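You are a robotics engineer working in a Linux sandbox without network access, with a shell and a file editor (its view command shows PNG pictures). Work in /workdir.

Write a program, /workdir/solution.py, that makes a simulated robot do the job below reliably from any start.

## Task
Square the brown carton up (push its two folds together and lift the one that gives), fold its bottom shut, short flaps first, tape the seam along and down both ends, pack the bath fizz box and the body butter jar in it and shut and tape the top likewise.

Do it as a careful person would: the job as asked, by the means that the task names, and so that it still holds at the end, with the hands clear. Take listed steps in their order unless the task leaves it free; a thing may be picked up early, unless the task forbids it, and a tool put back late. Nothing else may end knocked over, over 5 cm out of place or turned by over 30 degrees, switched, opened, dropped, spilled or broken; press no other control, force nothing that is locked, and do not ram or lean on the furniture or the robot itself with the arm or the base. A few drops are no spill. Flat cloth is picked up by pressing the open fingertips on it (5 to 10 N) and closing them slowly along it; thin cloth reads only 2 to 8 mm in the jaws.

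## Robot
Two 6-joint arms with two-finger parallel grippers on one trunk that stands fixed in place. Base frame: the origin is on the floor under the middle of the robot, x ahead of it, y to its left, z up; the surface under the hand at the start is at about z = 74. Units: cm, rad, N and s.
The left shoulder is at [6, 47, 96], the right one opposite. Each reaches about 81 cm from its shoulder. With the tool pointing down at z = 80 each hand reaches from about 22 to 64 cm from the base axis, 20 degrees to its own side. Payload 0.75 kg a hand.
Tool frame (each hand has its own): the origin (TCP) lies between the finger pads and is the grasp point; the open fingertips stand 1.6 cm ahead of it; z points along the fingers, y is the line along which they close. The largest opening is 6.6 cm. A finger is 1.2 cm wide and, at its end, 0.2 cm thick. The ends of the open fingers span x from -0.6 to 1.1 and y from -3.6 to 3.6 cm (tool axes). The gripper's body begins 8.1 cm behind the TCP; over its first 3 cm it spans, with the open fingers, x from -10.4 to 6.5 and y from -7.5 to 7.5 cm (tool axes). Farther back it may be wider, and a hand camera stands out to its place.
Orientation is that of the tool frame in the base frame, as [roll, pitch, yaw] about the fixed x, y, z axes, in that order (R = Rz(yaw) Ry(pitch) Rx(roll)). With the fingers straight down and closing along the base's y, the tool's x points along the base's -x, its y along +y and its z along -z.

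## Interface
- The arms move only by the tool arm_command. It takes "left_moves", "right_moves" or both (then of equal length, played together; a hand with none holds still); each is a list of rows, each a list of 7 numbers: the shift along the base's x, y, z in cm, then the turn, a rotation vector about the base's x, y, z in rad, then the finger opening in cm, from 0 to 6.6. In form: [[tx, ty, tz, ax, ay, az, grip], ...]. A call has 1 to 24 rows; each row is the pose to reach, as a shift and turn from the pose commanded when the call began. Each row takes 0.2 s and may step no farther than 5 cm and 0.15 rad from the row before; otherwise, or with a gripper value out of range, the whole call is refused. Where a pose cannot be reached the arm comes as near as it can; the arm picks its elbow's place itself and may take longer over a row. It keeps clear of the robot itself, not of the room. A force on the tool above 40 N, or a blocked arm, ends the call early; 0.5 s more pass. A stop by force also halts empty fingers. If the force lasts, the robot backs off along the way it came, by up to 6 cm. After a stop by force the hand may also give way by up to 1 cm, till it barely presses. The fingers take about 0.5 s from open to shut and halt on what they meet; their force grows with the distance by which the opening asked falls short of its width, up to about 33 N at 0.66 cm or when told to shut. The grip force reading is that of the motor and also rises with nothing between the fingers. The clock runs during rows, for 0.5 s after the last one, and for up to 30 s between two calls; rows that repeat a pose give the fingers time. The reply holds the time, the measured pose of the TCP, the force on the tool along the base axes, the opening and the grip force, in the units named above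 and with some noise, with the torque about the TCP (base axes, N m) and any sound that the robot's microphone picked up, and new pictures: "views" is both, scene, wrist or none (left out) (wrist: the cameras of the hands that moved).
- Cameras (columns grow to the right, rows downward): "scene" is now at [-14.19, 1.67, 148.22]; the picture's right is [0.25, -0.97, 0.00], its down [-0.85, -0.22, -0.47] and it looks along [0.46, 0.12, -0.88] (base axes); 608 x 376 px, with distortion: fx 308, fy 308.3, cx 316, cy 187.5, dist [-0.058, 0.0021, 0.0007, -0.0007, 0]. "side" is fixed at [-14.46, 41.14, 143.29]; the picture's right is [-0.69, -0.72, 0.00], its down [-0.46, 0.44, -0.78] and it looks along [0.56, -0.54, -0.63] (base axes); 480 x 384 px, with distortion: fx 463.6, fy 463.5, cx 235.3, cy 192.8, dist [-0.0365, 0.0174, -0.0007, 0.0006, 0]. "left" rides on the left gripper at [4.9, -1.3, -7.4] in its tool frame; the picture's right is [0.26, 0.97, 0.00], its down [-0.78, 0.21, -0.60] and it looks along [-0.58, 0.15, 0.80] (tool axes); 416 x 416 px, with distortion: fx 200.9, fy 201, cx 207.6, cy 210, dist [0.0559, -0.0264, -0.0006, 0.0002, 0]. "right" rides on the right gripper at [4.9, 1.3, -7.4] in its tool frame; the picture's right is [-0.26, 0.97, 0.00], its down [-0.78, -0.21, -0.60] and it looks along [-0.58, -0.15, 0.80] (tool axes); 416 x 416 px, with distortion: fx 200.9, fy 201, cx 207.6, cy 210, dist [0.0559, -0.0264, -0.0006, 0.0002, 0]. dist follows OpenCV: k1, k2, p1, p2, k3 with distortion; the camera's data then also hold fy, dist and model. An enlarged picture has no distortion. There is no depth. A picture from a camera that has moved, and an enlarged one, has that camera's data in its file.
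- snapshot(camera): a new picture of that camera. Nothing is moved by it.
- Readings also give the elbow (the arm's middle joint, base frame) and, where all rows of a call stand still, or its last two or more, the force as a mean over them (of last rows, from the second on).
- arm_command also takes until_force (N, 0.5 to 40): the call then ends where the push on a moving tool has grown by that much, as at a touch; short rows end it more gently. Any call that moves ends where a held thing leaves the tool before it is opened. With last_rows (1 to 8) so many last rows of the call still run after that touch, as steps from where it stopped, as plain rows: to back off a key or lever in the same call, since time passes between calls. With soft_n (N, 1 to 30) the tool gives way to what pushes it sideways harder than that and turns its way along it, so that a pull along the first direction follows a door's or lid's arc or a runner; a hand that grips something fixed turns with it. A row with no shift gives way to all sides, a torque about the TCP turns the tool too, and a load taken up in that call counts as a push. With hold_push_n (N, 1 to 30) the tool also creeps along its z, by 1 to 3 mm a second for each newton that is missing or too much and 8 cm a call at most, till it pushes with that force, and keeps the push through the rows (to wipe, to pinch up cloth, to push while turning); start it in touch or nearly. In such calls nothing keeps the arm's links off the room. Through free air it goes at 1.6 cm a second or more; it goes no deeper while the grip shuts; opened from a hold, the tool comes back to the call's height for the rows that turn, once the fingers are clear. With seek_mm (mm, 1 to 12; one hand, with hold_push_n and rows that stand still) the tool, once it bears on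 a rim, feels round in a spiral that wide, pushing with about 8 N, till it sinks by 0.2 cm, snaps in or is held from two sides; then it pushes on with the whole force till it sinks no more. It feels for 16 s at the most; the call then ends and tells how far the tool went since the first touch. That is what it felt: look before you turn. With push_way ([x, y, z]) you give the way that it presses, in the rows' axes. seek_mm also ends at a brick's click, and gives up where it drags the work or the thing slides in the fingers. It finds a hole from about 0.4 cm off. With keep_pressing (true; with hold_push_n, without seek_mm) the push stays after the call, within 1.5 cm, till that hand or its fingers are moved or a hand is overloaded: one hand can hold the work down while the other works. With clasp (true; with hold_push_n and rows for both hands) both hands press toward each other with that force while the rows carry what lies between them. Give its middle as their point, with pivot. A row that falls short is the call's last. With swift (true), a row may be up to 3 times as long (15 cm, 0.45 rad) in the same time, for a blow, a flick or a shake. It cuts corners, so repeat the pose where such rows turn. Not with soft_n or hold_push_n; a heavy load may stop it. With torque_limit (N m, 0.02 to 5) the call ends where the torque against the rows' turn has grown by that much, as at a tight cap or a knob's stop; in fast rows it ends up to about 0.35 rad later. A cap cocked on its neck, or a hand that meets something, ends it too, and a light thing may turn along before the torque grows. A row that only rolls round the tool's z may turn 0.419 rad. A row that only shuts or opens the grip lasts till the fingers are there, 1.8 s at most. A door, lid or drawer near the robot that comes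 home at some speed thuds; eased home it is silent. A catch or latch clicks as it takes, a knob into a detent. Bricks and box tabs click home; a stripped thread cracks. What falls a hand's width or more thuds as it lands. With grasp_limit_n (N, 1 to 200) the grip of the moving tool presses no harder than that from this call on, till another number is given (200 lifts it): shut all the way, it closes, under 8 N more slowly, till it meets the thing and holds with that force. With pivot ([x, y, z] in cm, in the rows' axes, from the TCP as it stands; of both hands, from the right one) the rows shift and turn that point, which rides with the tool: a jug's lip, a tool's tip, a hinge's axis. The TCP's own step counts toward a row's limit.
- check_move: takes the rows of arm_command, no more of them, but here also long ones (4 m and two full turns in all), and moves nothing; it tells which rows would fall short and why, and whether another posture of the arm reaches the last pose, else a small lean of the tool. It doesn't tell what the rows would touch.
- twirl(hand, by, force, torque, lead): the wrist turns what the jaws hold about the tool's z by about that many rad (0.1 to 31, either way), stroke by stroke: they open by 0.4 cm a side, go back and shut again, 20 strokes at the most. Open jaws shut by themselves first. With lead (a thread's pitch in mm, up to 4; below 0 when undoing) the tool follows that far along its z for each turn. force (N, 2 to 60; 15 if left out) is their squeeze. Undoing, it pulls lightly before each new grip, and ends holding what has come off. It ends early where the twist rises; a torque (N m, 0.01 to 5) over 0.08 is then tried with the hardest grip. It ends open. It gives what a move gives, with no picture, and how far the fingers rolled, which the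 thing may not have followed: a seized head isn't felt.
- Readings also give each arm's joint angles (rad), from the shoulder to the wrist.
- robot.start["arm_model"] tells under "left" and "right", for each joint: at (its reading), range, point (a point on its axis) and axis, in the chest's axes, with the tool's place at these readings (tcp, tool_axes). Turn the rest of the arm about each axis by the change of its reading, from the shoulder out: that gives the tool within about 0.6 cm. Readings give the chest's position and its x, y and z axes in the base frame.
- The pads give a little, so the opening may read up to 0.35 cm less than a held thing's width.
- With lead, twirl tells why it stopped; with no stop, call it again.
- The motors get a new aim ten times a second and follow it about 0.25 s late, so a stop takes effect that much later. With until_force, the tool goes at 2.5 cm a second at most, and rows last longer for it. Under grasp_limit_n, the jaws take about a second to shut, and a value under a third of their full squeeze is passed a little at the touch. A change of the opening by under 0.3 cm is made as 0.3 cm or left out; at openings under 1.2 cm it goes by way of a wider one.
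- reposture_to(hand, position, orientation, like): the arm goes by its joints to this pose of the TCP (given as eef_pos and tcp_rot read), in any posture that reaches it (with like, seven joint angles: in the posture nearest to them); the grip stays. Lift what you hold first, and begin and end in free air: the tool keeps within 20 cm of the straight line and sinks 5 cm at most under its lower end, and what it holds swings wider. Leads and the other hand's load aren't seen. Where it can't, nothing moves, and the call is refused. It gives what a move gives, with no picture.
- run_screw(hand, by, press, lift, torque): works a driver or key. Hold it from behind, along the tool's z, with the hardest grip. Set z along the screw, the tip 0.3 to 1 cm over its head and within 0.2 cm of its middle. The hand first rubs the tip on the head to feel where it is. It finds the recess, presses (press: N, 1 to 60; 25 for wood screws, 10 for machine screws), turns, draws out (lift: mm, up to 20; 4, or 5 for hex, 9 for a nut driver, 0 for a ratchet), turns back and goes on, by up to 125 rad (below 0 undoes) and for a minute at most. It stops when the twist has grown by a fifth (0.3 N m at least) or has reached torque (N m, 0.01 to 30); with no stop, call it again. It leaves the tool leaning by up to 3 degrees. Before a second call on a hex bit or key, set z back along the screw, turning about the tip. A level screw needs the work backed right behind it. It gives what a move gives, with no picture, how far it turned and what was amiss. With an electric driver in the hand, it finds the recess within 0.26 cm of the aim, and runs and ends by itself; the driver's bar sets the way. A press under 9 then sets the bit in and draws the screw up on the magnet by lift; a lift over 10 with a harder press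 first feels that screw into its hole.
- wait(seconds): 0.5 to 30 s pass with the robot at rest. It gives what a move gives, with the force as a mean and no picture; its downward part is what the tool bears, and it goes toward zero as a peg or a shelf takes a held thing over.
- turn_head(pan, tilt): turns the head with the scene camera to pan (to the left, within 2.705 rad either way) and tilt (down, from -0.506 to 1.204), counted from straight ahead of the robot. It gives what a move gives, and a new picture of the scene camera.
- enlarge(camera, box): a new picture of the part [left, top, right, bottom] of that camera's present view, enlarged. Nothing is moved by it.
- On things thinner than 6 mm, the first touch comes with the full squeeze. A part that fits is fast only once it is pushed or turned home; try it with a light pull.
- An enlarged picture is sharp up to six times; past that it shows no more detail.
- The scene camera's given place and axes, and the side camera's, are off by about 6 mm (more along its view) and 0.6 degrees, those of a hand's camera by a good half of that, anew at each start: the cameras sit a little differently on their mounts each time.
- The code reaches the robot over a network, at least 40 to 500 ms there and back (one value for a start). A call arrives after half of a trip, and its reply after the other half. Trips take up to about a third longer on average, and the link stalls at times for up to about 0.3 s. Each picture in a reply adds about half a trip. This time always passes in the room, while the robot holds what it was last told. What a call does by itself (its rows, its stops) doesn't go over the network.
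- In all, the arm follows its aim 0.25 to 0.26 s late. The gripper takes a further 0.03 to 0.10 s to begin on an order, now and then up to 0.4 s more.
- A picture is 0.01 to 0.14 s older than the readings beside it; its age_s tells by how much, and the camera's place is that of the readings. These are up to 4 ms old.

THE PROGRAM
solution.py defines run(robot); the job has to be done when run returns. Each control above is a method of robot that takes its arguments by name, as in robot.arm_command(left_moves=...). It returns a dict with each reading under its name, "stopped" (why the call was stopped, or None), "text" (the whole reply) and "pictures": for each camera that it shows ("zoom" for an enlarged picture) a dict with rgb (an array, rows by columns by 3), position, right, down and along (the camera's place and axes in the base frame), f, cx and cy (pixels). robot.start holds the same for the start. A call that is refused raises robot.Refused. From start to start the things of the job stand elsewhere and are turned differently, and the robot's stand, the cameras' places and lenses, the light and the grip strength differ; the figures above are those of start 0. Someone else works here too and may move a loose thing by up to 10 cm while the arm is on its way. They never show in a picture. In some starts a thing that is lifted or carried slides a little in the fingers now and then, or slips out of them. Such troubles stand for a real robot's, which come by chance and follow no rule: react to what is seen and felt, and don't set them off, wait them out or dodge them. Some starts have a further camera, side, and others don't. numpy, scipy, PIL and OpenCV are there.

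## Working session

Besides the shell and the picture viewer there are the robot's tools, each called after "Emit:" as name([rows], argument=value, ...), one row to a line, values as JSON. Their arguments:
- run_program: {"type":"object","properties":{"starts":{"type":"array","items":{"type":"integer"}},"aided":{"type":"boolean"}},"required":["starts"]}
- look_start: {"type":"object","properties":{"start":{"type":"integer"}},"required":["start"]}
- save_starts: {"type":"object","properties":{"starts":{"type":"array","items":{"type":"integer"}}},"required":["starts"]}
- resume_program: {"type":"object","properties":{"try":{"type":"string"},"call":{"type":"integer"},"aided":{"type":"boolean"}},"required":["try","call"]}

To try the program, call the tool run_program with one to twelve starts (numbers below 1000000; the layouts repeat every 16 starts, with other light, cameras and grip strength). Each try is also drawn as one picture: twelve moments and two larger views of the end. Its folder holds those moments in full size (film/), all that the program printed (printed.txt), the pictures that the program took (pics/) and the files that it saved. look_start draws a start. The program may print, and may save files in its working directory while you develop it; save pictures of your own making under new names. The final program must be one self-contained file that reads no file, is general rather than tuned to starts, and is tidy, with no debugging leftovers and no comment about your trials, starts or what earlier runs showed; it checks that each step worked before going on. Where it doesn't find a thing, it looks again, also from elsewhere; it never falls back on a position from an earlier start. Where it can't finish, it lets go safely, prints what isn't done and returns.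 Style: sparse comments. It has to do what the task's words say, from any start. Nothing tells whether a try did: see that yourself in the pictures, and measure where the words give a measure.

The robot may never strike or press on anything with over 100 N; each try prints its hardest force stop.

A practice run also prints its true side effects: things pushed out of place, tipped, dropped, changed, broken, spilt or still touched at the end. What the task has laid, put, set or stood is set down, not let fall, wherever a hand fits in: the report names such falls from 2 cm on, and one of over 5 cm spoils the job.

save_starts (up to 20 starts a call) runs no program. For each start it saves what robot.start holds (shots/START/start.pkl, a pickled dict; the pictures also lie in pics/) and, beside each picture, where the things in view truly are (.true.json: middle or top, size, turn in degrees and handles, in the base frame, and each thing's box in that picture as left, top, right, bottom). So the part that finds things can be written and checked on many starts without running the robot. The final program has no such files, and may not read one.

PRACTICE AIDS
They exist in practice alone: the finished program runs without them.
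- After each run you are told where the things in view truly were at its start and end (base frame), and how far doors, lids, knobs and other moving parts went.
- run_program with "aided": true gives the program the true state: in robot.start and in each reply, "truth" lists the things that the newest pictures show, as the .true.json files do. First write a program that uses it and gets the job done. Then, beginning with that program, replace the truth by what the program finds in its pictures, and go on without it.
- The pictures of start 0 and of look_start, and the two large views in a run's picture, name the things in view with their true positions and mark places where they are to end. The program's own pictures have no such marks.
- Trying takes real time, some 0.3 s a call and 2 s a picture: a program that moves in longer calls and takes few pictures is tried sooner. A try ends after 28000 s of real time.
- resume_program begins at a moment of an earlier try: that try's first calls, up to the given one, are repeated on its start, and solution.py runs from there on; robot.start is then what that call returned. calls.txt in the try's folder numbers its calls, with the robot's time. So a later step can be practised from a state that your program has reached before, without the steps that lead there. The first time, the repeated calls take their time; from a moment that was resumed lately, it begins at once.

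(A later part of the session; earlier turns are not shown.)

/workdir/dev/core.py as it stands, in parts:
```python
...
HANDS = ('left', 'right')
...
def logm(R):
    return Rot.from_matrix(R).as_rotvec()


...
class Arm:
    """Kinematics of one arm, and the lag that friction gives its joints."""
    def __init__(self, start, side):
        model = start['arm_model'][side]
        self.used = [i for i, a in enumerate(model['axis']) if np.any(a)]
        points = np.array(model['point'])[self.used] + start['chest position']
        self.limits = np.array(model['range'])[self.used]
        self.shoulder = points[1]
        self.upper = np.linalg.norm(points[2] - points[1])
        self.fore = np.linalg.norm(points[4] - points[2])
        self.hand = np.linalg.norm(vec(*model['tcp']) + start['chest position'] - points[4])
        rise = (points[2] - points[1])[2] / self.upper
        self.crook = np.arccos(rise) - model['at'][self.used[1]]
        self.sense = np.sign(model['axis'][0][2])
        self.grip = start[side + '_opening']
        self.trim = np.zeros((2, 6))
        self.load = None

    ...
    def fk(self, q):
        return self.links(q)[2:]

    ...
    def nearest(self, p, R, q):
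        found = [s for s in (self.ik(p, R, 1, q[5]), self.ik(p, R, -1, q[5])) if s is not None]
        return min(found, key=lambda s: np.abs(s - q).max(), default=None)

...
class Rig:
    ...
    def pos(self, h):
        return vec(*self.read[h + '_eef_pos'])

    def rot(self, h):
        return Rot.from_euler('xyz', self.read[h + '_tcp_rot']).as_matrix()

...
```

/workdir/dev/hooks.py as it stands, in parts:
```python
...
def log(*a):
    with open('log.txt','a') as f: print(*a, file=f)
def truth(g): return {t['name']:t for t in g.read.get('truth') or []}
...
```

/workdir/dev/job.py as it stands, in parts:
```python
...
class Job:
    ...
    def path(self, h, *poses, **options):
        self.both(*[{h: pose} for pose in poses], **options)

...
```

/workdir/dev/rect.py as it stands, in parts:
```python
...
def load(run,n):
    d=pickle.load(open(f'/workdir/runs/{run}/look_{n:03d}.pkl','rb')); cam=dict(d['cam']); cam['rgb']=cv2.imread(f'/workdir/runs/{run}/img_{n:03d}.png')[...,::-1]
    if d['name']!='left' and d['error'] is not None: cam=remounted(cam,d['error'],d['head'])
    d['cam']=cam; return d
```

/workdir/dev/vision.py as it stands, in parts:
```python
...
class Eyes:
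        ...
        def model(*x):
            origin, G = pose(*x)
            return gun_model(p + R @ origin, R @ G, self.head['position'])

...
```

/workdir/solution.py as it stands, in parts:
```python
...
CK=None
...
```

```bash
cd /workdir; cat > st.sh <<'E'
#!/bin/bash
# st.sh RUN FROM TO [N] [WIDTH] : condensed log of the stages
awk "/^== $2 /,/^== $3 /" runs/$1/log.txt | grep -vE '^  |Traceback|^$|^RETRY|^retreat|^CK' | sed -E 's/e1z=\S+ //; s/ t=[0-9]+//; s/-0\.0([, ])/0\1/g; s/([ ,=-])0\./\1./g; s/^([a-z]{4})[a-z_]*:/\1:/; s/the force on the tool passed its limit//; s/<run_path>.//; s/ m=.*//; s/,(85.9|78.5) / /; s/ th=(89|90|91)//' | head -${4:-60} | cut -c1-${5:-150}
E
chmod +x st.sh; ./st.sh 069_start23 1 2 45
```

```text
== 1 square_up
SEE flat arrange:7  err .2,0,1.9
drag:9 c=34.3,.9,74.6 y-15 th=2 | l 29.8,18.9,88.9 e=-6.2,5.1,2.9 F=0,-2,5 | r 33.1,-12.1,86.0 e=.1,0,0 F=-8,-8,1 
drag:9 c=34.3,.9,74.6 y-15 th=2 | l 29.6,19.0,88.3 e=-6.3,5.1,2.3 F=7,-6,-4 | r 33.1,-11.9 e=0,.2,-.1 F=-7,-9,1 
drag:10 c=34.3,.9,74.6 y-15 th=2 | l 30.3,18.7,80.4 e=-5.6,4.8,3.9 F=8,-8,-4 | r 32.9,-12.0,76.4 e=-.2,.1,-.1 F=3,2,4 
SEE flat drag:11  err .0,.1,.5
drag:14 c=34.3,1.0,74.7 y-14 th=2 | l 30.6,18.4,79.6 e=-5.4,4.6,3.1 F=2,-1,5 | r 32.9,-11.9,75.2 e=-.1,.2,-1.3 F=-2,-1,8 
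drag:15 c=34.5,-6.0,74.7 y-3 th=2 | l 33.1,4.1,75.4 e=.5,-.4,-1.1 F=-5,10,12 | r 35.9,-20.2,75.4 e=.5,1.2,-1.1 F=7,13,7 
drag:16 c=34.4,-6.2,74.6 y-3 th=2 | l 32.6,4.2,78.2 e=.0,-.3,-1.8 F=4,-5,-7 | r 35.8,-21.3,77.5 e=.4,.2,-2.5 F=5,2,-8 
drag:19 c=36.4,-8.7,74.6 y-2 th=2 | l 28.5,9.6,92.6 e=-4.0,5.1,4.6 F=7,-9,-1 | r 35.6,-21.5,88.0 e=.2,.0,.0 F=-1,0,-8 
drag:20 c=36.4,-8.7,74.6 y-2 th=2 | l 28.0,20.3,117.6 e=-.3,.5,12.1 F=2,-1,-6 | r 28.0,-28.5,105.9 e=-.1,0,.4 F=1,1,-6 
drag:20 c=36.4,-8.7,74.6 y-2 th=2 | l 22.6,26.1,105.4 e=-5.4,6.1,0 F=5,-8,5 | r 28.0,-28.6,106.0 e=-.1,-.1,.5 F=0,-0,-7 
SEE flat arrange:7  err .1,.0,.7
lift:13 c=36.4,-8.7,74.6 y-2 th=2 | l 28.8,18.6,79.1 e=-8.0,6.9,-6.9 F=2,-1,5 | r 35.9,-28.9,86.2 e=0,.0,.2 F=3,1,5 
lift:13 c=36.4,-8.7,74.6 y-2 th=2 | l 31.3,16.6,89.6 e=-5.8,5.1,3.6 F=7,-8,-3 | r 35.9,-28.9,86.1 e=0,.0,.1 F=2,2,1 
lift:14 c=36.4,-8.7,74.6 y-2 th=2 | l 31.8,16.0,82.4 e=-5.3,4.5,4.4 F=8,-6,-4 | r 36.2,-28.8,78.7 e=.3,.1,.7 F=4,-0,5 
SEE flat lift_fold:15  err .1,.1,.6
lift:16 c=36.4,-8.7,74.6 y-2 th=2 | l 28.9,18.6,74.0 e=-4.6,4.1,6.7 F=3,1,6 | r 36.0,-28.8,76.4 e=.0,.0,0 F=2,1,-6  STOP row 3 (left hand):  at 60 N (
Stopped: stopped in row 3 (left hand):  at 60 N (the readings are from after the stop); the commanded pose is now the measured one
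SEE flat arrange:7  err .1,.1,.6
lift:13 c=36.4,-8.7,74.6 y-2 th=2 | l 28.6,18.8,78.8 e=-8.1,7.0,-7.1 F=-1,-1,4 | r 35.9,-28.9,86.0 e=.1,-.1,0 F=3,1,6 
lift:13 c=36.4,-8.7,74.6 y-2 th=2 | l 31.4,16.5,89.5 e=-5.6,5.0,3.5 F=8,-8,-2 | r 35.9,-28.9,86.0 e=.1,-.1,0 F=2,1,1 
lift:14 c=36.4,-8.7,74.6 y-2 th=2 | l 31.5,16.2,82.0 e=-5.5,4.6,4.1 F=9,-7,-4 | r 36.1,-28.8,78.6 e=.3,.0,.6 F=4,0,5 
SEE flat lift_fold:15  err .1,.1,.6
lift:16 c=36.4,-8.7,74.6 y-2 th=2 | l 28.7,18.8,74.0 e=-4.7,4.1,6.6 F=-2,1,4 | r 35.9,-28.9,76.4 e=.0,0,.0 F=4,2,-7  STOP row 3 (left hand):  at 65 N 
Stopped: stopped in row 3 (left hand):  at 65 N (the readings are from after the stop); the commanded pose is now the measured one
SEE flat arrange:7  err .1,.1,.6
lift:13 c=36.4,-8.7,74.6 y-2 th=2 | l 28.8,18.5,79.1 e=-7.9,6.7,-6.8 F=1,-1,5 | r 35.9,-28.7,86.1 e=.0,.2,.1 F=2,2,6 
lift:13 c=36.4,-8.7,74.6 y-2 th=2 | l 31.4,16.9,89.7 e=-5.6,5.4,3.7 F=8,-8,-0 | r 35.9,-28.7,86.1 e=.1,.1,.1 F=2,1,1 
lift:14 c=36.4,-8.7,74.6 y-2 th=2 | l 31.7,16.2,82.2 e=-5.3,4.7,4.2 F=9,-6,-4 | r 36.1,-28.7,78.8 e=.2,.2,.8 F=3,0,4 
SEE flat lift_fold:15  err .0,.1,.6
lift:16 c=36.4,-8.7,74.6 y-2 th=2 | l 28.7,18.7,73.9 e=-4.7,4.1,6.6 F=-2,2,4 | r 36.0,-28.7,76.4 e=.0,.1,.0 F=3,2,-6  STOP row 3 (left hand):  at 68 N
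Stopped: stopped in row 3 (left hand):  at 68 N (the readings are from after the stop); the commanded pose is now the measured one
SEE flat arrange:7  err .1,.1,.6
lift:13 c=36.4,-8.7,74.6 y-2 th=2 | l 28.8,18.7,79.0 e=-8.0,6.9,-6.9 F=2,-1,4 | r 35.8,-29.0,86.1 e=-.1,-.1,.1 F=2,1,6 
lift:13 c=36.4,-8.7,74.6 y-2 th=2 | l 31.0,16.7,89.7 e=-6.0,5.2,3.7 F=8,-8,-1 | r 35.8,-29.0,86.0 e=-.1,-.1,0 F=1,0,1 
lift:14 c=36.4,-8.7,74.6 y-2 th=2 | l 31.6,16.3,81.9 e=-5.5,4.7,4.0 F=8,-7,-4 | r 36.1,-28.9 e=.3,0,.5 F=3,0,4 
SEE flat lift_fold:15  err .1,.1,.7
lift:16 c=36.4,-8.7,74.6 y-2 th=2 | l 28.7,18.8,74.0 e=-4.7,4.1,6.7 F=1,1,6 | r 36.0,-28.9,76.2 e=.1,0,.0 F=2,1,-5  STOP row 3 (left hand):  at 62 N (
Stopped: stopped in row 3 (left hand):  at 62 N (the readings are from after the stop); the commanded pose is now the measured one
```

View /workdir/runs/069_start23/film.png

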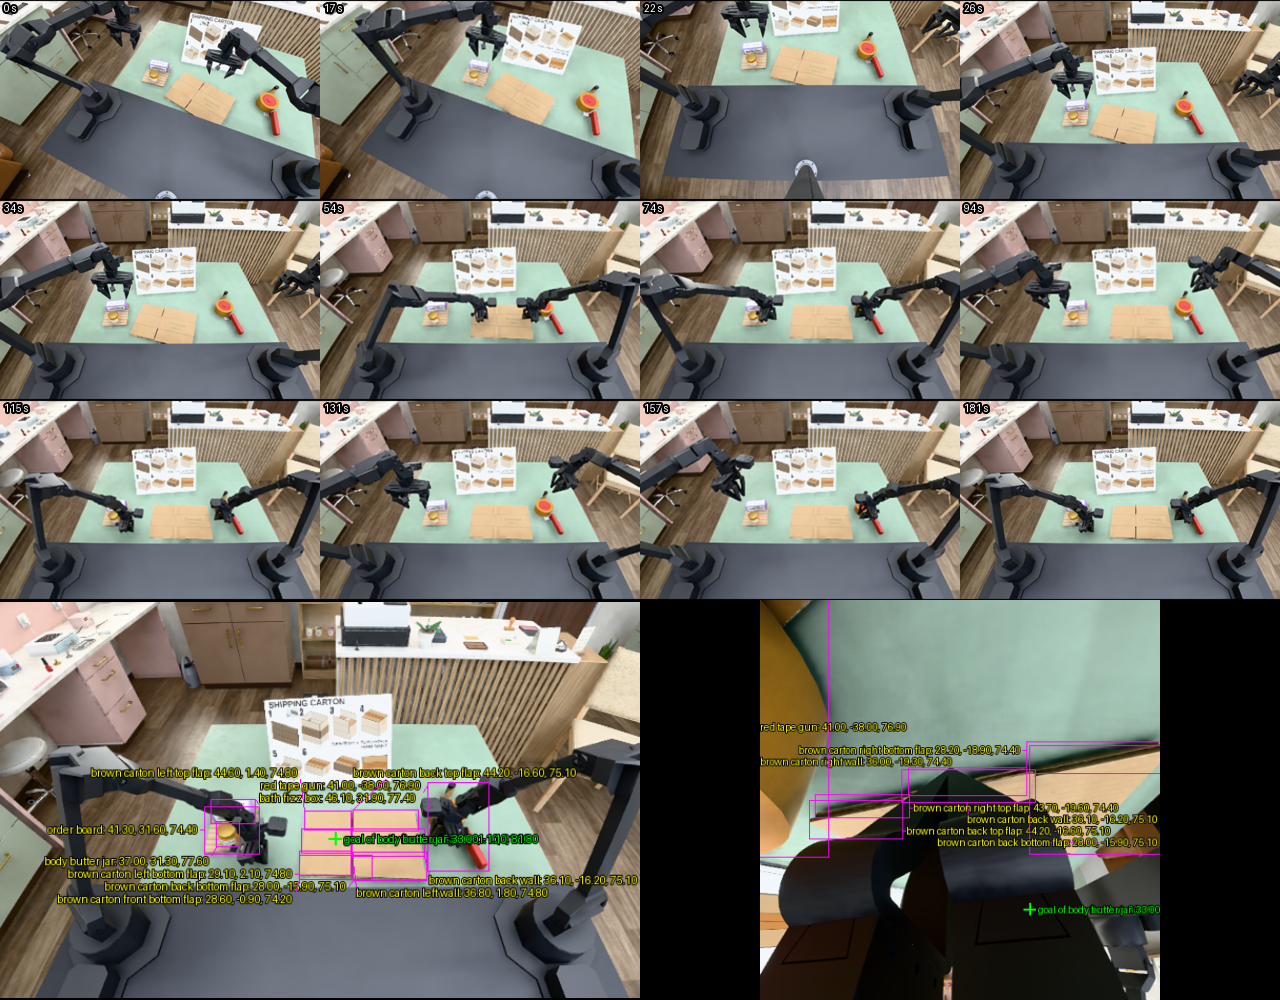

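```bash
cd /workdir && python3 - <<'E'
import json,numpy as np
import sys; sys.path.insert(0,'dev')
from core import *
import pickle
st=pickle.load(open('shots/7/start.pkl','rb')); A=Arm(st,'left'); print(A.limits.round(2).tolist())
for i,l in enumerate(open('/workdir/runs/069_start23/truth.jsonl')):
    d=json.loads(l)
    if i>18: break
    r=d['r']; q=np.delete(r['left_joint angles'],2); p,R=map(np.array,d['aim']['left']); qa=A.nearest(p,R,q)
    print(d['tag'],round(d['t']),q.round(2),None if qa is None else qa.round(2),{k:str(v)[:150] for k,v in r.items() if not k.startswith(('left_','right_','chest','head','clock')) and v})
E
sed -n 1,45p runs/069_start23/calls.txt | cut -c1-200 | tail -28
```

```text
[[-3.05, 3.05], [-1.82, 1.22], [0.03, 3.11], [-3.05, 3.05], [-1.83, 2.2], [-3.05, 3.05]]
survey:3 6 [ 0.31 -0.05  1.69  0.    1.52  0.31] [0.31 0.25 1.4  0.   1.52 0.31] {"right joints allow a turn about the tool's z of": '[2.618, -3.491]'}
survey:3 11 [ 0.31 -0.05  1.69  0.    1.52  0.31] [0.31 0.25 1.4  0.   1.52 0.31] {"right joints allow a turn about the tool's z of": '[3.316, -2.618]'}
survey:4 13 [ 0.88 -0.31  1.87  0.    1.6   0.88] [ 0.89 -0.04  1.58  0.    1.6   0.89] {"left joints allow a turn about the tool's z of": '[3.84, -2.094]'}
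survey:4 15 [ 0.9  -0.31  1.86 -0.    1.59  0.9 ] [ 0.89 -0.04  1.58  0.    1.6   0.89] {"left joints allow a turn about the tool's z of": '[3.84, -2.094]'}
drag:9 38 [ 0.7   0.01  2.16  0.43  0.76 -1.15] [ 0.7   0.29  1.88  0.43  0.76 -1.16] {"left joints allow a turn about the tool's z of": '[1.92, -4.189]', "right joints allow a turn about the tool's z of": '[0.873, -5.061]'}
drag:9 41 [ 0.7   0.03  2.16  0.42  0.76 -1.15] [ 0.7   0.29  1.88  0.43  0.76 -1.16] {"left joints allow a turn about the tool's z of": '[1.92, -4.189]', "right joints allow a turn about the tool's z of": '[0.873, -5.061]'}
drag:10 44 [ 0.7   0.24  2.22  0.6   0.53 -1.38] [ 0.7   0.5   1.94  0.61  0.53 -1.38] {"left joints allow a turn about the tool's z of": '[1.571, -4.363]', "right joints allow a turn about the tool's z of": '[1.222, -4.887]'}
drag:14 47 [ 0.7   0.26  2.23  0.68  0.47 -1.46] [ 0.7   0.5   1.94  0.61  0.53 -1.38] {"left joints allow a turn about the tool's z of": '[1.571, -4.538]', "right joints allow a turn about the tool's z of": '[1.222, -4.712]'}
drag:15 50 [ 0.91  0.64  1.73  0.5   0.49 -1.07] [ 0.91  0.6   1.74  0.46  0.54 -1.02] {"left joints allow a turn about the tool's z of": '[1.92, -4.014]', "right joints allow a turn about the tool's z of": '[1.571, -4.363]'}
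drag:16 52 [ 0.92  0.57  1.73  0.44  0.57 -1.  ] [ 0.91  0.53  1.73  0.41  0.62 -0.96] {"left joints allow a turn about the tool's z of": '[2.094, -4.014]', "right joints allow a turn about the tool's z of": '[1.571, -4.538]'}
drag:19 57 [ 0.92  0.13  1.86  0.3   0.87 -0.81] [ 0.91  0.38  1.66  0.32  0.82 -0.84] {"left joints allow a turn about the tool's z of": '[2.269, -3.84]', "right joints allow a turn about the tool's z of": '[1.222, -4.887]', 'stops so far': '1, the hardest at 44 N'}
drag:20 60 [ 0.95 -0.11  1.26 -0.11  1.78  0.92] [ 0.89 -0.04  1.58  0.    1.6   0.89] {"left joints allow a turn about the tool's z of": '[3.84, -2.094]', "right joints allow a turn about the tool's z of": '[2.618, -3.491]', 'stops so far': '1, the hardest at 44 N'}
drag:20 63 [ 0.9  -0.3   1.86  0.    1.59  0.9 ] [ 0.89 -0.04  1.58  0.    1.6   0.89] {"left joints allow a turn about the tool's z of": '[3.84, -2.094]', "right joints allow a turn about the tool's z of": '[2.618, -3.491]', 'stops so far': '1, the hardest at 44 N'}
lift_fold:13 68 [ 0.72  0.36  2.05  0.41  0.8  -1.13] [ 0.72  0.36  1.77  0.41  0.8  -1.14] {"left joints allow a turn about the tool's z of": '[1.92, -4.189]', "right joints allow a turn about the tool's z of": '[1.396, -4.538]', 'stops so far': '1, the hardest at 44 N'}
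lift_fold:13 72 [ 0.72  0.09  2.03  0.4   0.82 -1.12] [ 0.72  0.36  1.77  0.41  0.8  -1.14] {"left joints allow a turn about the tool's z of": '[1.92, -4.189]', "right joints allow a turn about the tool's z of": '[1.396, -4.538]', 'stops so far': '2, the hardest at 44 N'}
lift_fold:14 74 [ 0.72  0.26  2.09  0.52  0.62 -1.28] [ 0.72  0.53  1.82  0.53  0.61 -1.29] {"left joints allow a turn about the tool's z of": '[1.745, -4.363]', "right joints allow a turn about the tool's z of": '[1.745, -4.363]', 'stops so far': '2, the hardest at 44 N'}
lift_fold:16 77 [ 0.72  0.48  2.11  0.56  0.58 -1.32] [ 0.72  0.77  1.81  0.56  0.58 -1.32] {'stopped': 'stopped in row 3 (left hand): the force on the tool passed its limit at 60 N (the readings are from after the stop); the commanded pose is now the mea', "left joints allow a turn about the tool's z of": '[1.745, -4.363]', "right joints allow a turn about the tool's z of": '[1.745, -4.189]', 'stops so far': '3, the hardest at 60 N', 'stopped in row 3 (left hand)': 'the force on the tool passed its limit at 60 N (the readings are from after the stop); the commanded pose is now the measured one'}
retreat:-764 80 [ 0.68  0.03  2.32  0.41  0.81 -1.18] [ 0.68  0.36  2.11  0.48  0.69 -1.26] {"left joints allow a turn about the tool's z of": '[1.745, -4.189]', 'stops so far': '3, the hardest at 60 N'}
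retreat:-763 83 [ 0.67 -0.26  1.74  0.29  1.61 -0.88] [ 0.68 -0.03  1.74  0.3   1.4  -0.93] {"left joints allow a turn about the tool's z of": '[2.094, -3.84]', 'stops so far': '3, the hardest at 60 N'}
18 28.5 s enlarge
19 30.0 s turn_head
20 31.0 s enlarge
21 32.7 s wait
22 33.9 s turn_head
23 34.5 s enlarge
24 38.4 s arm_command
25 39.7 s reposture_to
26 41.1 s arm_command
27 42.4 s reposture_to
28 43.9 s arm_command
29 44.1 s enlarge
30 47.4 s arm_command
31 50.5 s arm_command
32 51.9 s arm_command
33 53.6 s reposture_to
34 54.6 s reposture_to
35 56.6 s arm_command
36 60.0 s arm_command
37 61.2 s reposture_to
38 63.0 s arm_command
39 64.3 s reposture_to
40 64.5 s enlarge
41 68.4 s arm_command
42 70.1 s reposture_to
43 71.8 s arm_command
44 73.1 s reposture_to
45 74.5 s arm_command
```

```bash
cd /workdir && python3 - <<'E'
s=open('dev/core.py').read()
s=s.replace("""        rise = (points[2] - points[1])[2] / self.upper
        self.crook = np.arccos(rise) - model['at'][self.used[1]]
""","""        upper, ahead = points[2] - points[1], np.cross(model['axis'][self.used[1]], Z)
        self.crook = np.arctan2(upper @ ahead, upper[2]) - model['at'][self.used[1]]
""")
open('dev/core.py','w').write(s)
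import sys,glob,pickle; sys.path.insert(0,'dev')
from core import *
for f in sorted(glob.glob('shots/*/start.pkl'),key=lambda f:int(f.split('/')[1])):
    st=pickle.load(open(f,'rb')); o=[]
    for h in HANDS:
        A=Arm(st,h); q=np.array(st[h+'_joint angles'])[A.used]; p,R=A.fk(q)
        o+=[round(A.crook,3),round(q[1],2),round(np.linalg.norm(p-st[h+'_eef_pos']),2),round(np.degrees(np.linalg.norm(logm(R@Rot.from_euler('xyz',st[h+'_tcp_rot']).as_matrix().T))),1)]
    print(f.split('/')[1],*o,end=' | ')
E
echo; ./st.sh 069_start22 7 8 100 | grep -E '^(tape|on_w|on_t|pin|SEE carton)' | awk '{print $1,$2,$3}' | tr '\n' '|' | cut -c1-900; echo; ./st.sh 069_start22 9 12 70 | grep -v '^sque'
```

```text
0 0.196 0.28 0.04 0.0 0.196 0.22 0.06 0.0 | 1 0.196 0.09 0.05 0.2 0.196 0.56 0.1 0.2 | 2 0.196 0.12 0.06 0.1 0.196 0.31 0.04 0.1 | 3 0.196 0.2 0.01 0.1 0.196 0.21 0.06 0.0 | 4 0.196 0.46 0.06 0.1 0.196 0.14 0.07 0.1 | 5 0.196 0.07 0.04 0.1 0.196 0.5 0.08 0.1 | 6 0.196 0.46 0.02 0.2 0.196 0.15 0.06 0.2 | 7 0.196 0.04 0.03 0.0 0.196 0.74 0.03 0.1 | 8 0.196 0.26 0.04 0.1 0.196 0.15 0.06 0.1 | 9 0.196 0.3 0.09 0.1 0.196 0.29 0.08 0.1 | 10 0.196 0.1 0.05 0.2 0.196 0.48 0.04 0.0 | 11 0.196 0.25 0.05 0.1 0.196 0.16 0.05 0.1 | 12 0.196 0.16 0.05 0.2 0.196 0.38 0.07 0.1 | 13 0.196 0.24 0.04 0.1 0.196 0.4 0.08 0.2 | 14 0.196 0.37 0.05 0.1 0.196 0.08 0.04 0.1 | 15 0.196 0.24 0.03 0.0 0.196 0.36 0.05 0.1 | 
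SEE carton pin:2|SEE carton pin:9|tape:48 c=32.5,-5.9 y-5|tape:50 c=32.5,-5.9 y-5|tape:51 c=32.5,-5.9 y-5|tape:51 c=32.5,-5.9 y-5|tape:51 c=32.5,-5.9 y-5|tape:53 c=32.5,-5.9 y-5|tape:53 c=32.5,-6.0 y-5|tape:53 c=32.5,-6.0 y-5|tape:53 c=32.5,-6.0 y-5|tape:54 c=32.5,-6.0 y-5|tape:56 c=32.5,-6.0 y-5|tape:57 c=32.5,-5.9 y-5|tape:57 c=32.5,-5.9 y-5|tape:57 c=32.5,-5.9 y-5|tape:60 c=32.5,-5.8 y-5|tape:61 c=32.5,-5.8 y-5|tape:62 c=32.4,-6.5 y-5|tape:63 c=32.4,-6.6 y-5|tape:63 c=32.4,-6.6 y-5|tape:64 c=32.4,-6.6 y-5|tape:66 c=32.4,-6.6 y-5|tape:67 c=32.4,-6.6 y-5|tape:67 c=32.4,-6.6,85.8 y-5|tape:67 c=32.4,-6.6,85.8 y-5|tape:68 c=32.7,-6.6 y-4|tape:68 c=32.7,-6.6 y-4|tape:68 c=32.7,-6.6 y-4|tape:69 c=32.7,-6.6 y-4|tape:70 c=32.7,-6.1 y-4|tape:71 c=32.7,-6.1 y-4|tape:72 c=32.7,-6.1 y-4|SEE carton tape:74|

== 9 turn_over
SEE carton turn_over:9 33,-6,-4,0,90,90,90,90 err .1,-.3,.1,-.4 F-0,0,0,nan
SEE stance turn_over:9 33,-6,-4,0,90,90,90,90 err .1,-.3,.1,-.4 F-0,0,0,nan
SEE taped turn_over:9 True err 
roll:21 c=32.8,-6.1 y-4 F[90 90 90 90] | l 16.2,21.5,18.9 e=.0,.1,-.2 F=-1,-2,6 | r 20.8,-48.3,10.9 e=.0,.1,-.1 F=1,0,6 
roll:21 c=32.7,-6.1 y-4 F[90 90 90 90] | l 0,15.1,8.8 e=-.1,.2,-.3 F=1,-2,4 | r -.5,-15.2,8.9 e=-.6,.1,-.2 F=2,1,4 
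SEE carton roll_over:22 33,-6,-4,0,90,90,90,90 err .1,-.3,-.1,-.4 F-0,0,0,0
roll:23 c=32.7,-6.1 y-4 F[90 90 90 90] | l .3,11.3,-4.9 e=.1,-.1,0 F=-8,7,4 | r .3,-11.6,-4.8 e=.2,.1,.1 F=-6,-3,6 
roll:24 c=32.7,-6.1 y-4 F[90 90 90 90] | l .2,11.3,-4.9 e=.1,-.1,0 F=4,-4,1 | r .3,-11.6,-4.9 e=.2,.1,.0 F=5,3,4 
roll:25 c=32.7,-6.1 y-4 F[90 90 90 90] | l .1,9.1,-4.9 e=.0,-.1,.0 F=-6,8,4 | r .2,-9.4,-5.0 e=.1,.0,-.1 F=-7,-4,5 
roll:30 c=32.3,-6.3,87.3 y-0 F[90 90 90 90] pitch=-80 | l 1.5,8.6,-2.8 e=.4,.7,-.9 F=-0,11,-9 | r .1,-8.2,-2.2 e=.2,-.4,-.3 F=7,-6,-8 
roll:33 c=32.3,-6.2,91.5 y-2 F[90 90 90 90] pitch=-60 | l 1.4,8.6,1.4 e=.4,.6,-.7 F=-2,10,-9 | r .3,-8.2,1.9 e=.4,-.5,-.1 F=9,-8,-9 
roll:33 c=32.4,-6.1,91.3 y177 pitch=-31 | l 34.4,2.5,91.4 e=.3,.7,-.5 F=-9,16,2 | r 32.1,-14.2,91.7 e=.5,-.5,-.2 F=3,-9,5 
roll:33 c=32.9,-6.0,86.7 y169 | l 35.5,2.6,87.4 e=.8,.8,-.5 F=-8,17,5 | r 32.0,-14.0,87.5 e=.3,-.4,-.3 F=3,-9,4 
roll:33 c=33.2,-5.9,87.4 y163 pitch=15 | l 36.3,2.7,88.7 e=.7,.9,-.5 F=-8,15,2 | r 32.2,-13.9,88.6 e=.3,-.4,-.5 F=4,-6,-12 
roll:33 c=33.8,-5.8 y163 pitch=22 | l 37.3,2.6,86.4 e=.5,.9,-.5 F=-10,13,4 | r 32.8,-13.9,86.7 e=.3,-.4,-.2 F=-9,-12,6 
roll:33 c=35.6,-6.0,84.0 y-17 F[8 -0 0 0] pitch=50 | l .7,8.9,-1.4 e=.8,.6,.2 F=-7,14,6 | r .1,-8.0,-1.3 e=.4,-.2,.3 F=-7,-10,12 
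roll:36 c=35.7,-6.0,83.9 y-16 F[10 -0 0 0] pitch=51 | l 1.0,8.7,-1.8 e=1.0,.4,.4 F=2,10,7 | r 0,-8.1,-2.0 e=.3,-.3,.2 F=-9,-14,14 
roll:47 c=37.5,-5.1 y-4 F[1 -0 -0 0] | l .8,9.9,-2.2 e=0,-.1,.0 F=11,-10,-6 | r -4.6,-11.6,-2.2 e=.1,.1,.0 F=6,4,-10 
roll:48 c=37.5,-5.1 y-4 F[1 -0 -0 0] | l 1.7,14.0,13.2 e=0,.2,.1 F=-1,1,-6 | r -5.7,-15.7,13.1 e=.0,-.1,0 F=-2,-1,-7 
roll:49 c=37.5,-5.1 y-4 F[1 -0 -0 0] | l 13.6,9.1,29.9 e=.0,.1,.1 F=11,-7,-0 | r 8.7,-20.7,16.6 e=.1,-.1,.1 F=0,-1,-7 
roll:49 c=37.5,-5.1 y-4 F[1 -0 -0 0] | l -11.4,24.6,23.2 e=-.2,.2,.2 F=9,-8,4 | r -8.0,-24.0,23.3 e=0,.0,.2 F=0,-0,-7 
SEE carton turn_over:11 38,-5,-4,0,90,90,90,90 err .1,-.3,.1,-.4 F89,90,90,90 WRONG ROLL
SEE stance turn_over:11 38,-5,-4,0,90,90,90,90 err .1,-.3,.1,-.4 F89,90,90,90 WRONG ROLL
SEE taped turn_over:11 False err 
== 10 splay
SEE carton splay:2 38,-5,-3,0,2,-2,0,0 err .1,-.1,.4,-.4 F1,-1,0,-0
spla:9 c=37.5,-5.1 y-4 F[1 -0 -0 0] | l .2,5.3,12.3 e=.1,.1,-.1 F=-11,12,-2 | r .1,-5.1,12.6 e=-.1,.2,.1 F=-8,-8,-2 
SEE carton splay:10 38,-5,-4,0,2,-2,0,0 err .1,-.1,.2,-.4 F1,-1,0,-0
spla:11 c=37.5,-5.1 y-4 F[-0 -0 -0 0] | l .3,5.2,5.4 e=.2,.1,-.1 F=1,-4,6 | r -.1,-5.2,5.4 e=-.2,.1,0 F=2,2,5 
spla:12 c=37.5,-5.1 y-4 F[-2 -2 -0 0] | l .2,5.3,5.2 e=.1,.1,-.3 F=12,-13,-0 | r .1,-5.2,5.3 e=-.1,.0,-.2 F=6,8,4 
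spla:13 c=37.5,-5.2 y-4 F[-103 -100 -0 0] | l .1,12.9,.0 e=-.1,-.3,.5 F=1,-4,9 | r .3,-12.9,-.1 e=.1,.4,.3 F=5,2,9 
spla:14 c=37.6,-5.2 y-4 F[-52 -50 -0 0] | l 0,11.7,13.5 e=-.1,.1,.1 F=0,0,-8 | r .3,-11.6,13.5 e=.1,.1,.1 F=-1,-1,-7 
spla:15 c=37.6,-5.2 y-4 F[-52 -50 -0 0] | l -11.2,24.5,23.4 e=-.1,0,.4 F=9,-9,4 | r -8.2,-24.1,23.4 e=-.2,-.1,.4 F=7,6,4 
SEE carton splay:16 38,-5,-4,0,-50,-49,0,0 err .1,-.2,0,-.4 F1,1,0,-0
== 11 pack_box
SEE carton pack:1 38,-5,-4,0,-50,-51,1,1 err .2,-.1,.1,-.4 F2,-0,1,1
SEE packed pack:11 NONE err 
SEE good pack:14  err -.1,-.1,.0
pick:7 c=37.6,-5.2 y-4 F[-52 -50 -0 0] | l -1.9,16.3,13.2 e=-.1,0,.2 F=-7,12,-2 
pick:8 c=39.1,-6.2,81.5 y4 F[-68 -50 -0 0] pitch=62 | l -1.1,17.4,-.6 e=-.1,-.2,.0 F=1,-2,5 
pick:9 c=39.3,-5.7,82.0 y6 F[-58 -50 -0 0] pitch=55 | l -.8,17.3,-1.0 e=-.1,.2,-.4 F=3,-6,3 
SEE close_up pick:10 NONE err 
Trouble: the box is not to be seen
SEE carton pack:1 40,-10,6,0,-50,-49,1,1 err .1,-.1,.3,-.4 F1,0,1,1
SEE packed pack:11 NONE err 
SEE good pack:14  err -.1,-.2,.0
pick:7 c=39.8,-9.5 y6 F[-52 -50 -0 0] | l -.9,20.9,13.1 e=0,-.1,.0 F=-8,12,-3 
pick:8 c=39.8,-9.6 y6 F[-52 -50 -0 0] | l -1.0,21.0,-.9 e=-.3,.0,-.2 F=3,-3,4 
pick:9 c=39.8,-9.6 y6 F[-51 -50 -0 0] | l -.9,21.0,-.9 e=-.1,0,-.2 F=-8,10,2 
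SEE close_up pick:10  err -.9,1.2,-.2
pick:12 c=39.8,-9.6 y6 F[-51 -50 - 0] | l -.9,22.4,-1.1 e=.0,-.1,.2 F=8,-12,-4 
pick:13 c=39.8,-9.6 y6 F[-51 -50 - 0] | l -.9,22.6,-1.2 e=0,.1,.1 F=2,-4,-4 
pick:14 c=39.8,-9.6 y6 F[-51 -50 - 0] | l -.9,22.5,-4.8 e=.0,-.1,.0 F=1,-3,4 
pick:15 c=39.8,-9.6 y6 F[-51 -50 - 0] | l -.9,22.5,-4.9 e=.1,0,-.2 F=-2,3,4 o=4.8/16 
pick:20 c=39.8,-9.6 y6 F[-51 -50 - 0] | l -.9,22.7,13.1 e=.0,.1,.0 F=0,0,-9 o=4.8/16 
pack:15 c=39.8,-9.6 y6 F[-51 -50 - 0] | l -2.4,7.4,11.5 e=.0,.1,-.4 F=-12,24,-8 o=4.8/16 | box -3.3,6.5,11.4 t1 | jar -2.3,30.2,-4.8 t0 
pack:16 c=39.8,-9.6 y6 F[-51 -50 - 0] | l -2.5,7.2,12.1 e=0,-.1,.2 F=-12,24,-9 o=4.8/16 | box -3.4,6.3,12.0 t1 | jar -2.3,30.2,-4.8 t0 
SEE carton pack:17 40,-10,6,0,-50,-49,1,1 err .2,-.1,.0,-.4 F0,0,nan,1
Trouble: the left hand cannot reach [ 39. -12.  85.]
SEE carton pack:1 40,-10,6,0,-50,-49,1,1 err .1,-.1,.3,-.4 F1,1,2,1
Trouble: the left hand cannot reach [38. -6. 97.]
SEE carton pack:1 40,-10,6,0,-50,-49,2,1 err .1,-.1,.1,-.4 F1,1,2,0
FAILED tion.py", line 872, in both
Trouble: the left hand cannot reach [38. -6. 97.]
```

```bash
cd /workdir && ls runs/068_start22/film runs/068_start21/film; ./st.sh 069_start18 7 10 200 | grep -vE '^sque|^(tape|take|lay_|swin)' | awk '/^== 9/{p=1} p||/Trouble|taped/' | head -42
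```

```text
runs/068_start21/film:
00_0s.png
01_19s.png
02_54s.png
03_89s.png
04_156s.png
05_216s.png
06_336s.png
07_462s.png
08_570s.png
09_667s.png
10_822s.png
11_939s.png

runs/068_start22/film:
00_0s.png
01_19s.png
02_27s.png
03_61s.png
04_83s.png
05_146s.png
06_182s.png
07_257s.png
08_321s.png
09_443s.png
10_518s.png
11_591s.png
Trouble: the strip of tape is not whole
SEE taped tape:76 True err 
== 9 turn_over
SEE carton turn_over:9 29,-2,-2,0,90,90,90,90 err .2,-.1,-.1,-2.4 F-0,-0,0,0
SEE stance turn_over:9 29,-2,-2,0,90,90,90,90 err .2,-.1,-.1,-2.4 F-0,-0,0,0
SEE taped turn_over:9 True err 
roll:21 c=28.6,-2.3 y-1 th=92 F[90 90 90 90] | l 18.7,19.7,18.3 e=-.1,.1,.3 F=8,-10,0 | r 22.3,-48.9,10.2 e=-.1,.1,-.1 F=0,1,4 
roll:21 c=28.6,-2.3 y-1 th=92 F[90 90 90 90] | l .2,15.2,9.1 e=0,.1,-.1 F=9,-8,-2 | r -.1,-14.9,9.1 e=-.2,.1,.0 F=1,1,5 
SEE carton roll_over:22 29,-2,-2,0,90,90,90,90 err .3,-.1,-.2,-2.4 F-0,-0,0,0
roll:23 c=28.6,-2.3 y-1 th=92 F[90 90 90 90] | l .4,11.3,-4.7 e=.2,-.2,.2 F=-6,5,5 | r .3,-11.3,-4.7 e=.2,.2,.2 F=-4,-3,6 
roll:24 c=28.6,-2.3 y-1 th=92 F[90 90 90 90] | l .4,11.4,-4.8 e=.1,-.2,.1 F=4,-3,3 | r .1,-11.4,-5.0 e=-.1,.2,-.1 F=2,2,3 
roll:25 c=28.6,-2.3 y-1 th=92 F[90 90 90 90] | l .4,9.4,-4.9 e=.2,.1,0 F=-6,7,5 | r .3,-9.2,-5.0 e=.2,.1,-.1 F=-6,-4,6 
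roll:30 c=28.6,-1.9,87.4 y1 th=92 F[90 90 90 90] pitch=-81 | l .6,8.3,-3.1 e=.0,.8,-1.2 F=1,11,-10 | r .3,-8.7,-2.2 e=.5,-.5,-.3 F=7,-7,-8 
roll:33 c=28.4,-2.4,90.6 y-1 th=92 F[90 90 90 90] pitch=-88 | l 1.7,8.4,1.2 e=.2,.7,-.9 F=-2,10,-9 | r .9,-8.5,1.8 e=.4,-.6,-.3 F=9,-7,-10 
roll:33 c=28.8,-2.5,90.3 y-5 th=92 F[90 90 90 90] pitch=-85 | l 2.0,8.4,1.5 e=.3,.7,-.5 F=-9,16,3 | r 2.0,-8.3,1.9 e=.8,-.6,-.1 F=5,-10,5 
roll:33 c=29.5,-2.8,87.2 y-13 th=92 F[90 90 90 90] pitch=-84 | l 1.7,8.7,-2.1 e=.6,.5,-.2 F=-7,14,6 | r 2.9,-7.9,-1.9 e=.6,-.5,.0 F=3,-9,8 
roll:33 c=30.1,-3.0,86.3 y-23 th=92 F[90 90 90 90] pitch=-87 | l .7,8.8,-.9 e=.1,.3,-.3 F=-9,7,3 | r 3.7,-7.2,-1.1 e=0,-.2,-.4 F=5,1,-12 
roll:33 c=31.0,-2.2 y-24 th=92 F[90 90 90 90] | l 2.2,8.7,-3.3 e=.6,.8,-.4 F=-8,13,3 | r 3.8,-6.9,-.5 e=-.2,1.0,2.3 F=-16,-8,23 
roll:33 c=31.3,-1.9 y-23 th=92 F[90 90 90 90] | l 3.0,8.7,-4.6 e=.0,.0,0 F=7,-2,-2 | r 3.8,-6.9,.0 e=.0,0,0 F=3,2,3  STOP row 3 (right hand):  at 40 N
Stopped: stopped in row 3 (right hand):  at 40 N (the readings are from after the stop); the commanded pose is now the measured one
SEE carton turn_over:9 31,-3,-23,0,90,90,90,90 err .1,-.1,.4,-2.4 F-0,-0,0,0
SEE stance turn_over:9 31,-3,-23,0,90,90,90,90 err .1,-.1,.4,-2.4 F-0,-0,0,0
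SEE taped turn_over:9 True err 
roll:21 c=30.9,-2.7 y-24 th=92 F[90 90 90 90] | l 15.0,24.1,22.1 e=-.1,.1,-.2 F=0,-1,5 | r 16.1,-17.6,8.8 e=0,.1,-.1 F=-0,1,6 
roll:21 c=30.9,-2.7 y-24 th=92 F[90 90 90 90] | l -.2,15.3,9.1 e=-.1,.2,.0 F=2,-1,4 | r .0,-15.1,9.2 e=-.2,0,.1 F=0,1,6 
SEE carton roll_over:22 31,-3,-24,0,90,90,90,90 err .1,-.1,.2,-2.4 F-0,-0,0,0
roll:23 c=30.9,-2.7 y-24 th=92 F[90 90 90 90] | l -.2,12.8,-.2 e=.3,1.2,4.7 F=3,0,4 | r .2,-13.0,1.9 e=0,.0,-.1 F=-4,-6,8  SHORT row 4 (row 4: the arm
roll:24 c=30.9,-2.7 y-24 th=92 F[90 90 90 90] | l -.3,11.7,-5.3 e=-.3,.2,-.4 F=-8,6,3 | r .2,-13.0,1.9 e=0,.0,-.1 F=-5,-4,7 
roll:25 c=30.9,-2.7 y-24 th=92 F[90 90 90 90] | l -.3,11.5,-5.4 e=.5,2.1,-.5 F=-9,5,4 | r .2,-13.0,1.9 e=0,.0,0 F=-4,-5,6  SHORT row 1 (row 1: the arm
roll:30 c=30.9,-2.7 y-24 th=92 F[90 90 90 90] | l -.3,11.3,-4.5 e=.8,2.7,-2.6 F=-1,0,-8 | r .2,-13.0,1.9 e=0,.0,0 F=-4,-5,8  SHORT row 1 (row 1: the a
roll:33 c=30.9,-2.7 y-24 th=92 F[90 90 90 90] | l .5,11.7,-3.5 e=1.5,2.7,-5.5 F=5,-4,-7 | r .2,-13.0,1.9 e=0,.0,0 F=-5,-4,7  SHORT row 1 (row 1: the a
roll:33 c=30.9,-2.5 y-24 th=92 F[90 90 90 90] | l 2.1,11.9,-4.4 e=2.8,2.4,-6.4 F=2,-1,4 | r 1.1,-8.0,2.0 e=.1,.3,-.1 F=-2,-5,7 
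roll:33 c=30.9,-2.5 y-24 th=92 F[90 90 90 90] | l 3.5,12.4,-9.2 e=0,0,.0 F=-2,1,3 | r 1.9,-7.9,-2.2 e=0,.0,0 F=1,1,-11  STOP row 6 (left hand):  at 42
Stopped: stopped in row 6 (left hand):  at 42 N (the readings are from after the stop); the commanded pose is now the measured one
SEE carton turn_over:9 31,-3,-23,0,90,90,90,90 err .0,-.1,.5,-2.4 F-0,-0,0,0
SEE stance turn_over:9 31,-3,-23,0,90,90,90,90 err .0,-.1,.5,-2.4 F-0,-0,0,0
SEE taped turn_over:9 True err 
roll:21 c=30.9,-2.5 y-24 th=92 F[90 90 90 90] | l 15.2,24.1,21.9 e=.1,.0,-.3 F=1,-2,4 | r 15.8,-17.7,8.9 e=-.1,.0,.0 F=1,0,6 
roll:21 c=30.9,-2.5 y-24 th=92 F[90 90 90 90] | l -.1,15.3,9.0 e=.1,.2,-.1 F=-1,-1,3 | r .1,-15.2,9.0 e=-.1,-.1,-.1 F=0,1,8 
SEE carton roll_over:22 31,-3,-24,0,90,90,90,90 err .1,-.1,.2,-2.4 F-0,-0,0,0
roll:23 c=30.9,-2.5 y-24 th=92 F[90 90 90 90] | l 0,12.6,-.4 e=.4,.9,4.5 F=2,-1,4 | r .4,-13.0,1.7 e=0,0,-.1 F=-3,-5,8  SHORT row 4 (row 4: the arm wo
roll:24 c=30.9,-2.5 y-24 th=92 F[90 90 90 90] | l -.6,11.9,-5.0 e=-.4,.5,0 F=3,-1,3 | r .4,-13.0,1.7 e=0,0,-.1 F=-3,-5,7 
```

```bash
cd /workdir && ./st.sh 069_start24 2 6 200 | grep -vE '^sque|^roll:(2|3[0-6]|4[89])' | head -64
```

```text
== 2 stand_up
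SEE carton stand_up:7 37,-7,4,-13,0,0,0,0 err .0,.2,-.3,.2 F0,0,0,0
SEE stance stand_up:7 37,-7,4,-13,0,0,0,0 err .0,.2,-.3,.2 F0,0,0,0
SEE carton roll_over:22 37,-7,4,-13,0,0,0,0 err .0,.2,-.3,.2 F0,0,0,0
SEE carton roll_over:40 33,-6,-19,30,0,0,0,0 err .1,.1,-.1,.2 F0,-0,0,-1
roll:47 c=32.7,-7.1 y-10 th=100 F[0 0 0 1] | l 3.9,11.6,-3.2 e=-.1,.0,.0 F=10,-7,-10 | r 2.4,-10.0,-3.2 e=.1,.1,0 F=7,3,-13 
SEE carton stand_up:10 33,-7,-9,11,0,0,0,0 err .1,.2,.0,.4 F0,-0,0,-1
SEE stance stand_up:10 33,-7,-9,11,0,0,0,0 err .1,.2,.0,.4 F0,-0,0,-1
Trouble: the carton does not stand square in its place
SEE carton stand_up:7 33,-7,-10,11,0,0,0,0 err .1,.2,.0,.4 F0,-0,0,-1
SEE stance stand_up:7 33,-7,-10,11,0,0,0,0 err .1,.2,.0,.4 F0,-0,0,-1
SEE carton roll_over:22 33,-7,-10,11,0,0,0,0 err .1,.2,.0,.4 F0,-0,0,-1
SEE carton roll_over:40 33,-6,-19,14,0,0,0,0 err .1,.2,-.7,.9 F0,-0,0,-1
roll:45 c=32.1,-6.1 y-13 th=83 F[0 0 0 1] | l 5.6,9.2,-2.1 e=1.2,1.0,.3 F=-5,18,9 | r 1.8,-7.6,-2.3 e=.0,-.2,.1 F=-11,-19,14 
SEE carton roll_over:40 32,-6,-12,-8,0,0,0,0 err .1,.2,.3,.5 F0,-0,0,-1
roll:45 c=32.7,-6.3 y-15 th=93 F[0 0 0 1] | l 4.2,9.2,-2.1 e=1.1,1.0,.3 F=-8,25,12 | r 3.2,-7.7,-2.3 e=.5,-.5,.1 F=-12,-21,15 
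SEE carton roll_over:40 33,-6,-14,3,0,0,0,0 err .1,.1,.3,-.3 F0,-0,0,-1
roll:45 c=32.5,-6.0 y-13 th=88 F[0 0 0 1] | l 4.8,9.2,-2.1 e=1.4,1.1,.3 F=-2,18,8 | r 2.5,-7.8,-2.3 e=.4,-.3,.1 F=-13,-20,15 
roll:47 c=32.0,-6.2 y-15 F[0 0 0 1] | l 3.7,11.4,-2.4 e=-.1,0,0 F=10,-6,-9 | r 2.9,-10.3,-2.4 e=.1,.1,0 F=6,4,-11 
SEE carton stand_up:10 32,-6,-14,-0,0,0,0,0 err .1,.2,.1,.3 F0,-0,0,-1
SEE stance stand_up:10 32,-6,-14,-0,0,0,0,0 err .1,.2,.1,.3 F0,-0,0,-1
== 3 splay
SEE carton splay:2 32,-6,-15,1,-2,7,0,0 err .0,-.1,-.5,.8 F-2,7,0,-1
spla:9 c=32.0,-6.2 y-15 F[0 0 0 1] | l 0,4.9,12.4 e=-.2,-.2,0 F=-11,15,-6 | r -.1,-5.3,12.4 e=-.1,.1,0 F=-7,-9,-4 
SEE carton splay:10 32,-6,-15,1,-2,7,0,0 err .0,-.1,-.5,.9 F-2,7,0,-1
spla:11 c=32.1,-5.8 y-15 F[-3 -2 0 1] | l -.3,4.5,5.4 e=-.4,-.2,-.1 F=5,-6,6 | r -.2,-5.5,5.7 e=-.2,.2,.3 F=2,2,8 
spla:12 c=32.2,-6.0 y-15 F[-3 -4 0 1] | l -.2,4.8,5.8 e=-.1,0,.3 F=-5,4,-1 | r -.1,-5.6,5.4 e=-.1,.0,-.1 F=-8,-7,0 
spla:13 c=32.1,-6.1 y-19 th=92 F[-103 -96 0 1] | l -.7,12.8,.2 e=.1,-.3,.6 F=4,-3,9 | r .8,-13.3,-.2 e=.0,.1,.2 F=1,1,10 
spla:14 c=32.1,-6.3 y-19 F[-51 -47 0 1] | l -.9,11.6,13.4 e=-.1,.1,-.1 F=-0,1,-7 | r .5,-11.7,13.6 e=-.2,.0,.1 F=1,0,-8 
spla:15 c=32.1,-6.3 y-19 F[-51 -47 0 1] | l -12.6,23.6,15.9 e=-.2,.2,.3 F=8,-10,3 | r 3.2,-22.4,15.9 e=-.1,.1,.2 F=10,7,5 
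SEE carton splay:16 32,-6,-19,1,-50,-47,0,0 err .0,.1,-.2,-.2 F1,-0,0,-1
== 4 fold_short_flaps
SEE carton fold_short_flaps:2 32,-6,-19,1,-49,-47,-0,2 err 0,.2,-.1,-.1 F2,-0,-0,1
fold:3 c=32.1,-6.3 y-19 F[-51 -47 0 1] | l -10.1,3.4,14.3 e=0,-.1,-.1 F=-2,12,-4 | r 13.0,-3.7,11.0 e=0,.1,.1 F=-12,-9,-4 
SEE carton fold_short_flaps:4 32,-6,-19,1,-49,-47,-0,2 err 0,.2,-.2,.0 F2,-0,-0,1
fold:5 c=32.1,-6.3 y-19 F[-51 -47 0 1] | l -10.2,-.1,1.5 e=-.1,-.1,-.2 F=0,-2,5 | r 13.1,-.2,5.7 e=.0,.1,-.1 F=-10,-7,-1 
fold:6 c=32.1,-6.3 y-19 F[-51 -47 0 1] | l -10.1,.1,1.4 e=.0,.1,-.3 F=3,-13,-2 | r 13.2,-.3,5.5 e=.1,.0,-.3 F=-10,-6,-4 
fold:7 c=32.3,-6.3 y-19 F[-51 -47 0 1] | l -8.5,-.1,1.5 e=-.1,0,.1 F=-6,12,-1 
fold:8 c=32.1,-6.4 y-20 th=84 F[-51 -47 80 1] | r 8.2,.4,-1.1 e=-.2,.1,.5 F=3,3,10 
fold:9 c=32.1,-6.4 y-20 th=84 F[-51 -47 81 1] | l -9.1,.3,7.3 e=-.1,.1,0 F=-0,0,-7 
fold:10 c=33.0,-5.5 y-26 F[-51 -47 82 90] | l -2.9,1.1,2.0 e=-.4,-.3,.3 F=-1,-4,8 
fold:11 c=33.3,-6.0 y-25 F[-51 -47 88 111] | l -.2,1.5,-1.3 e=-.7,-.4,.4 F=-12,16,6 
fold:12 c=33.7,-6.0 y-26 F[-51 -47 88 111] | r 11.0,-7.0,8.9 e=.1,-.1,.0 F=12,6,-1 
fold:13 c=33.7,-6.0 y-26 F[-51 -47 88 111] | r 7.9,-16.6,11.4 e=.0,-.2,.5 F=10,2,2 
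SEE carton fold_short_flaps:14 34,-6,-26,0,-50,-46,108,109 err 0,.1,.0,-.9 F1,1,20,-2
== 5 fold_right_flap
SEE carton fold_right_flap:2 34,-6,-26,0,-50,-46,108,109 err 0,.1,.0,-.9 F1,1,20,-2
fold:4 c=33.7,-6.0 y-26 F[-51 -47 88 112] | r 7.2,-16.4,11.4 e=-.1,-.1,.7 F=11,3,3 
fold:5 c=33.7,-6.0 y-26 F[-51 -47 88 112] | r 7.2,-14.8,7.4 e=-.1,.0,.0 F=2,-1,5 
fold:6 c=33.7,-6.0 y-26 F[-51 -47 88 112] | r 7.2,-14.7,7.4 e=0,.1,.0 F=-9,-4,-3 
fold:7 c=33.7,-6.0 y-26 F[-51 -47 88 112] | r 7.2,-11.7,4.4 e=-.1,0,.0 F=-8,-7,0 
fold:8 c=33.8,-6.0 y-26 F[-51 -47 88 112] | r 7.4,-11.9,4.2 e=.1,-.2,-.1 F=-1,1,0 o=2.0/0 
fold:10 c=33.9,-5.8 y-27 F[-51 32 87 112] | r 7.8,-3.9,5.1 e=.4,-.3,.4 F=-8,-14,2 o=.9/7 
fold:12 c=34.4,-4.5 y-20 th=87 F[-51 16 70 111] | r 7.2,-4.5,4.8 e=.2,-.2,.4 F=13,13,4 
fold:13 c=34.2,-2.3 y-10 th=88 F[-51 -11 52 107] | r 7.1,-6.7,1.6 e=.3,.0,.0 F=2,3,8 
fold:15 c=34.2,-2.3 y-10 th=88 F[-51 -14 57 107] | r 7.2,-6.7,1.0 e=.3,0,.2 F=3,2,8 
SEE carton fold_right_flap:16 34,-2,-11,0,-55,-13,90,90 err 0,0,-.8,-1.6 F-4,1,33,-17
Trouble: the right flap is not down
SEE carton fold_right_flap:2 34,-2,-12,0,-55,-6,90,90 err 0,.1,-.1,0 F-4,0,38,-17
fold:4 c=33.9,-2.6 y-12 F[-51 -6 52 107] | r 7.1,-8.7,14.1 e=-.2,.0,-.3 F=-12,-12,-8 
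fold:5 c=33.9,-2.6 y-12 F[-51 -6 52 107] | r 7.1,-8.5,9.9 e=-.1,.0,-.5 F=7,7,5 
fold:6 c=33.9,-2.6 y-12 F[-51 -6 52 107] | r 7.1,-8.6,10.3 e=-.1,0,0 F=-0,0,-8 
fold:7 c=33.9,-2.6 y-12 F[-51 -6 52 107] | r 7.0,-7.9,6.1 e=-.3,.2,0 F=3,3,5 
fold:8 c=33.9,-2.6 y-12 F[-51 -6 52 107] | r 7.2,-8.2,5.8 e=-.1,.0,-.3 F=3,2,1 o=2.3/0 
```

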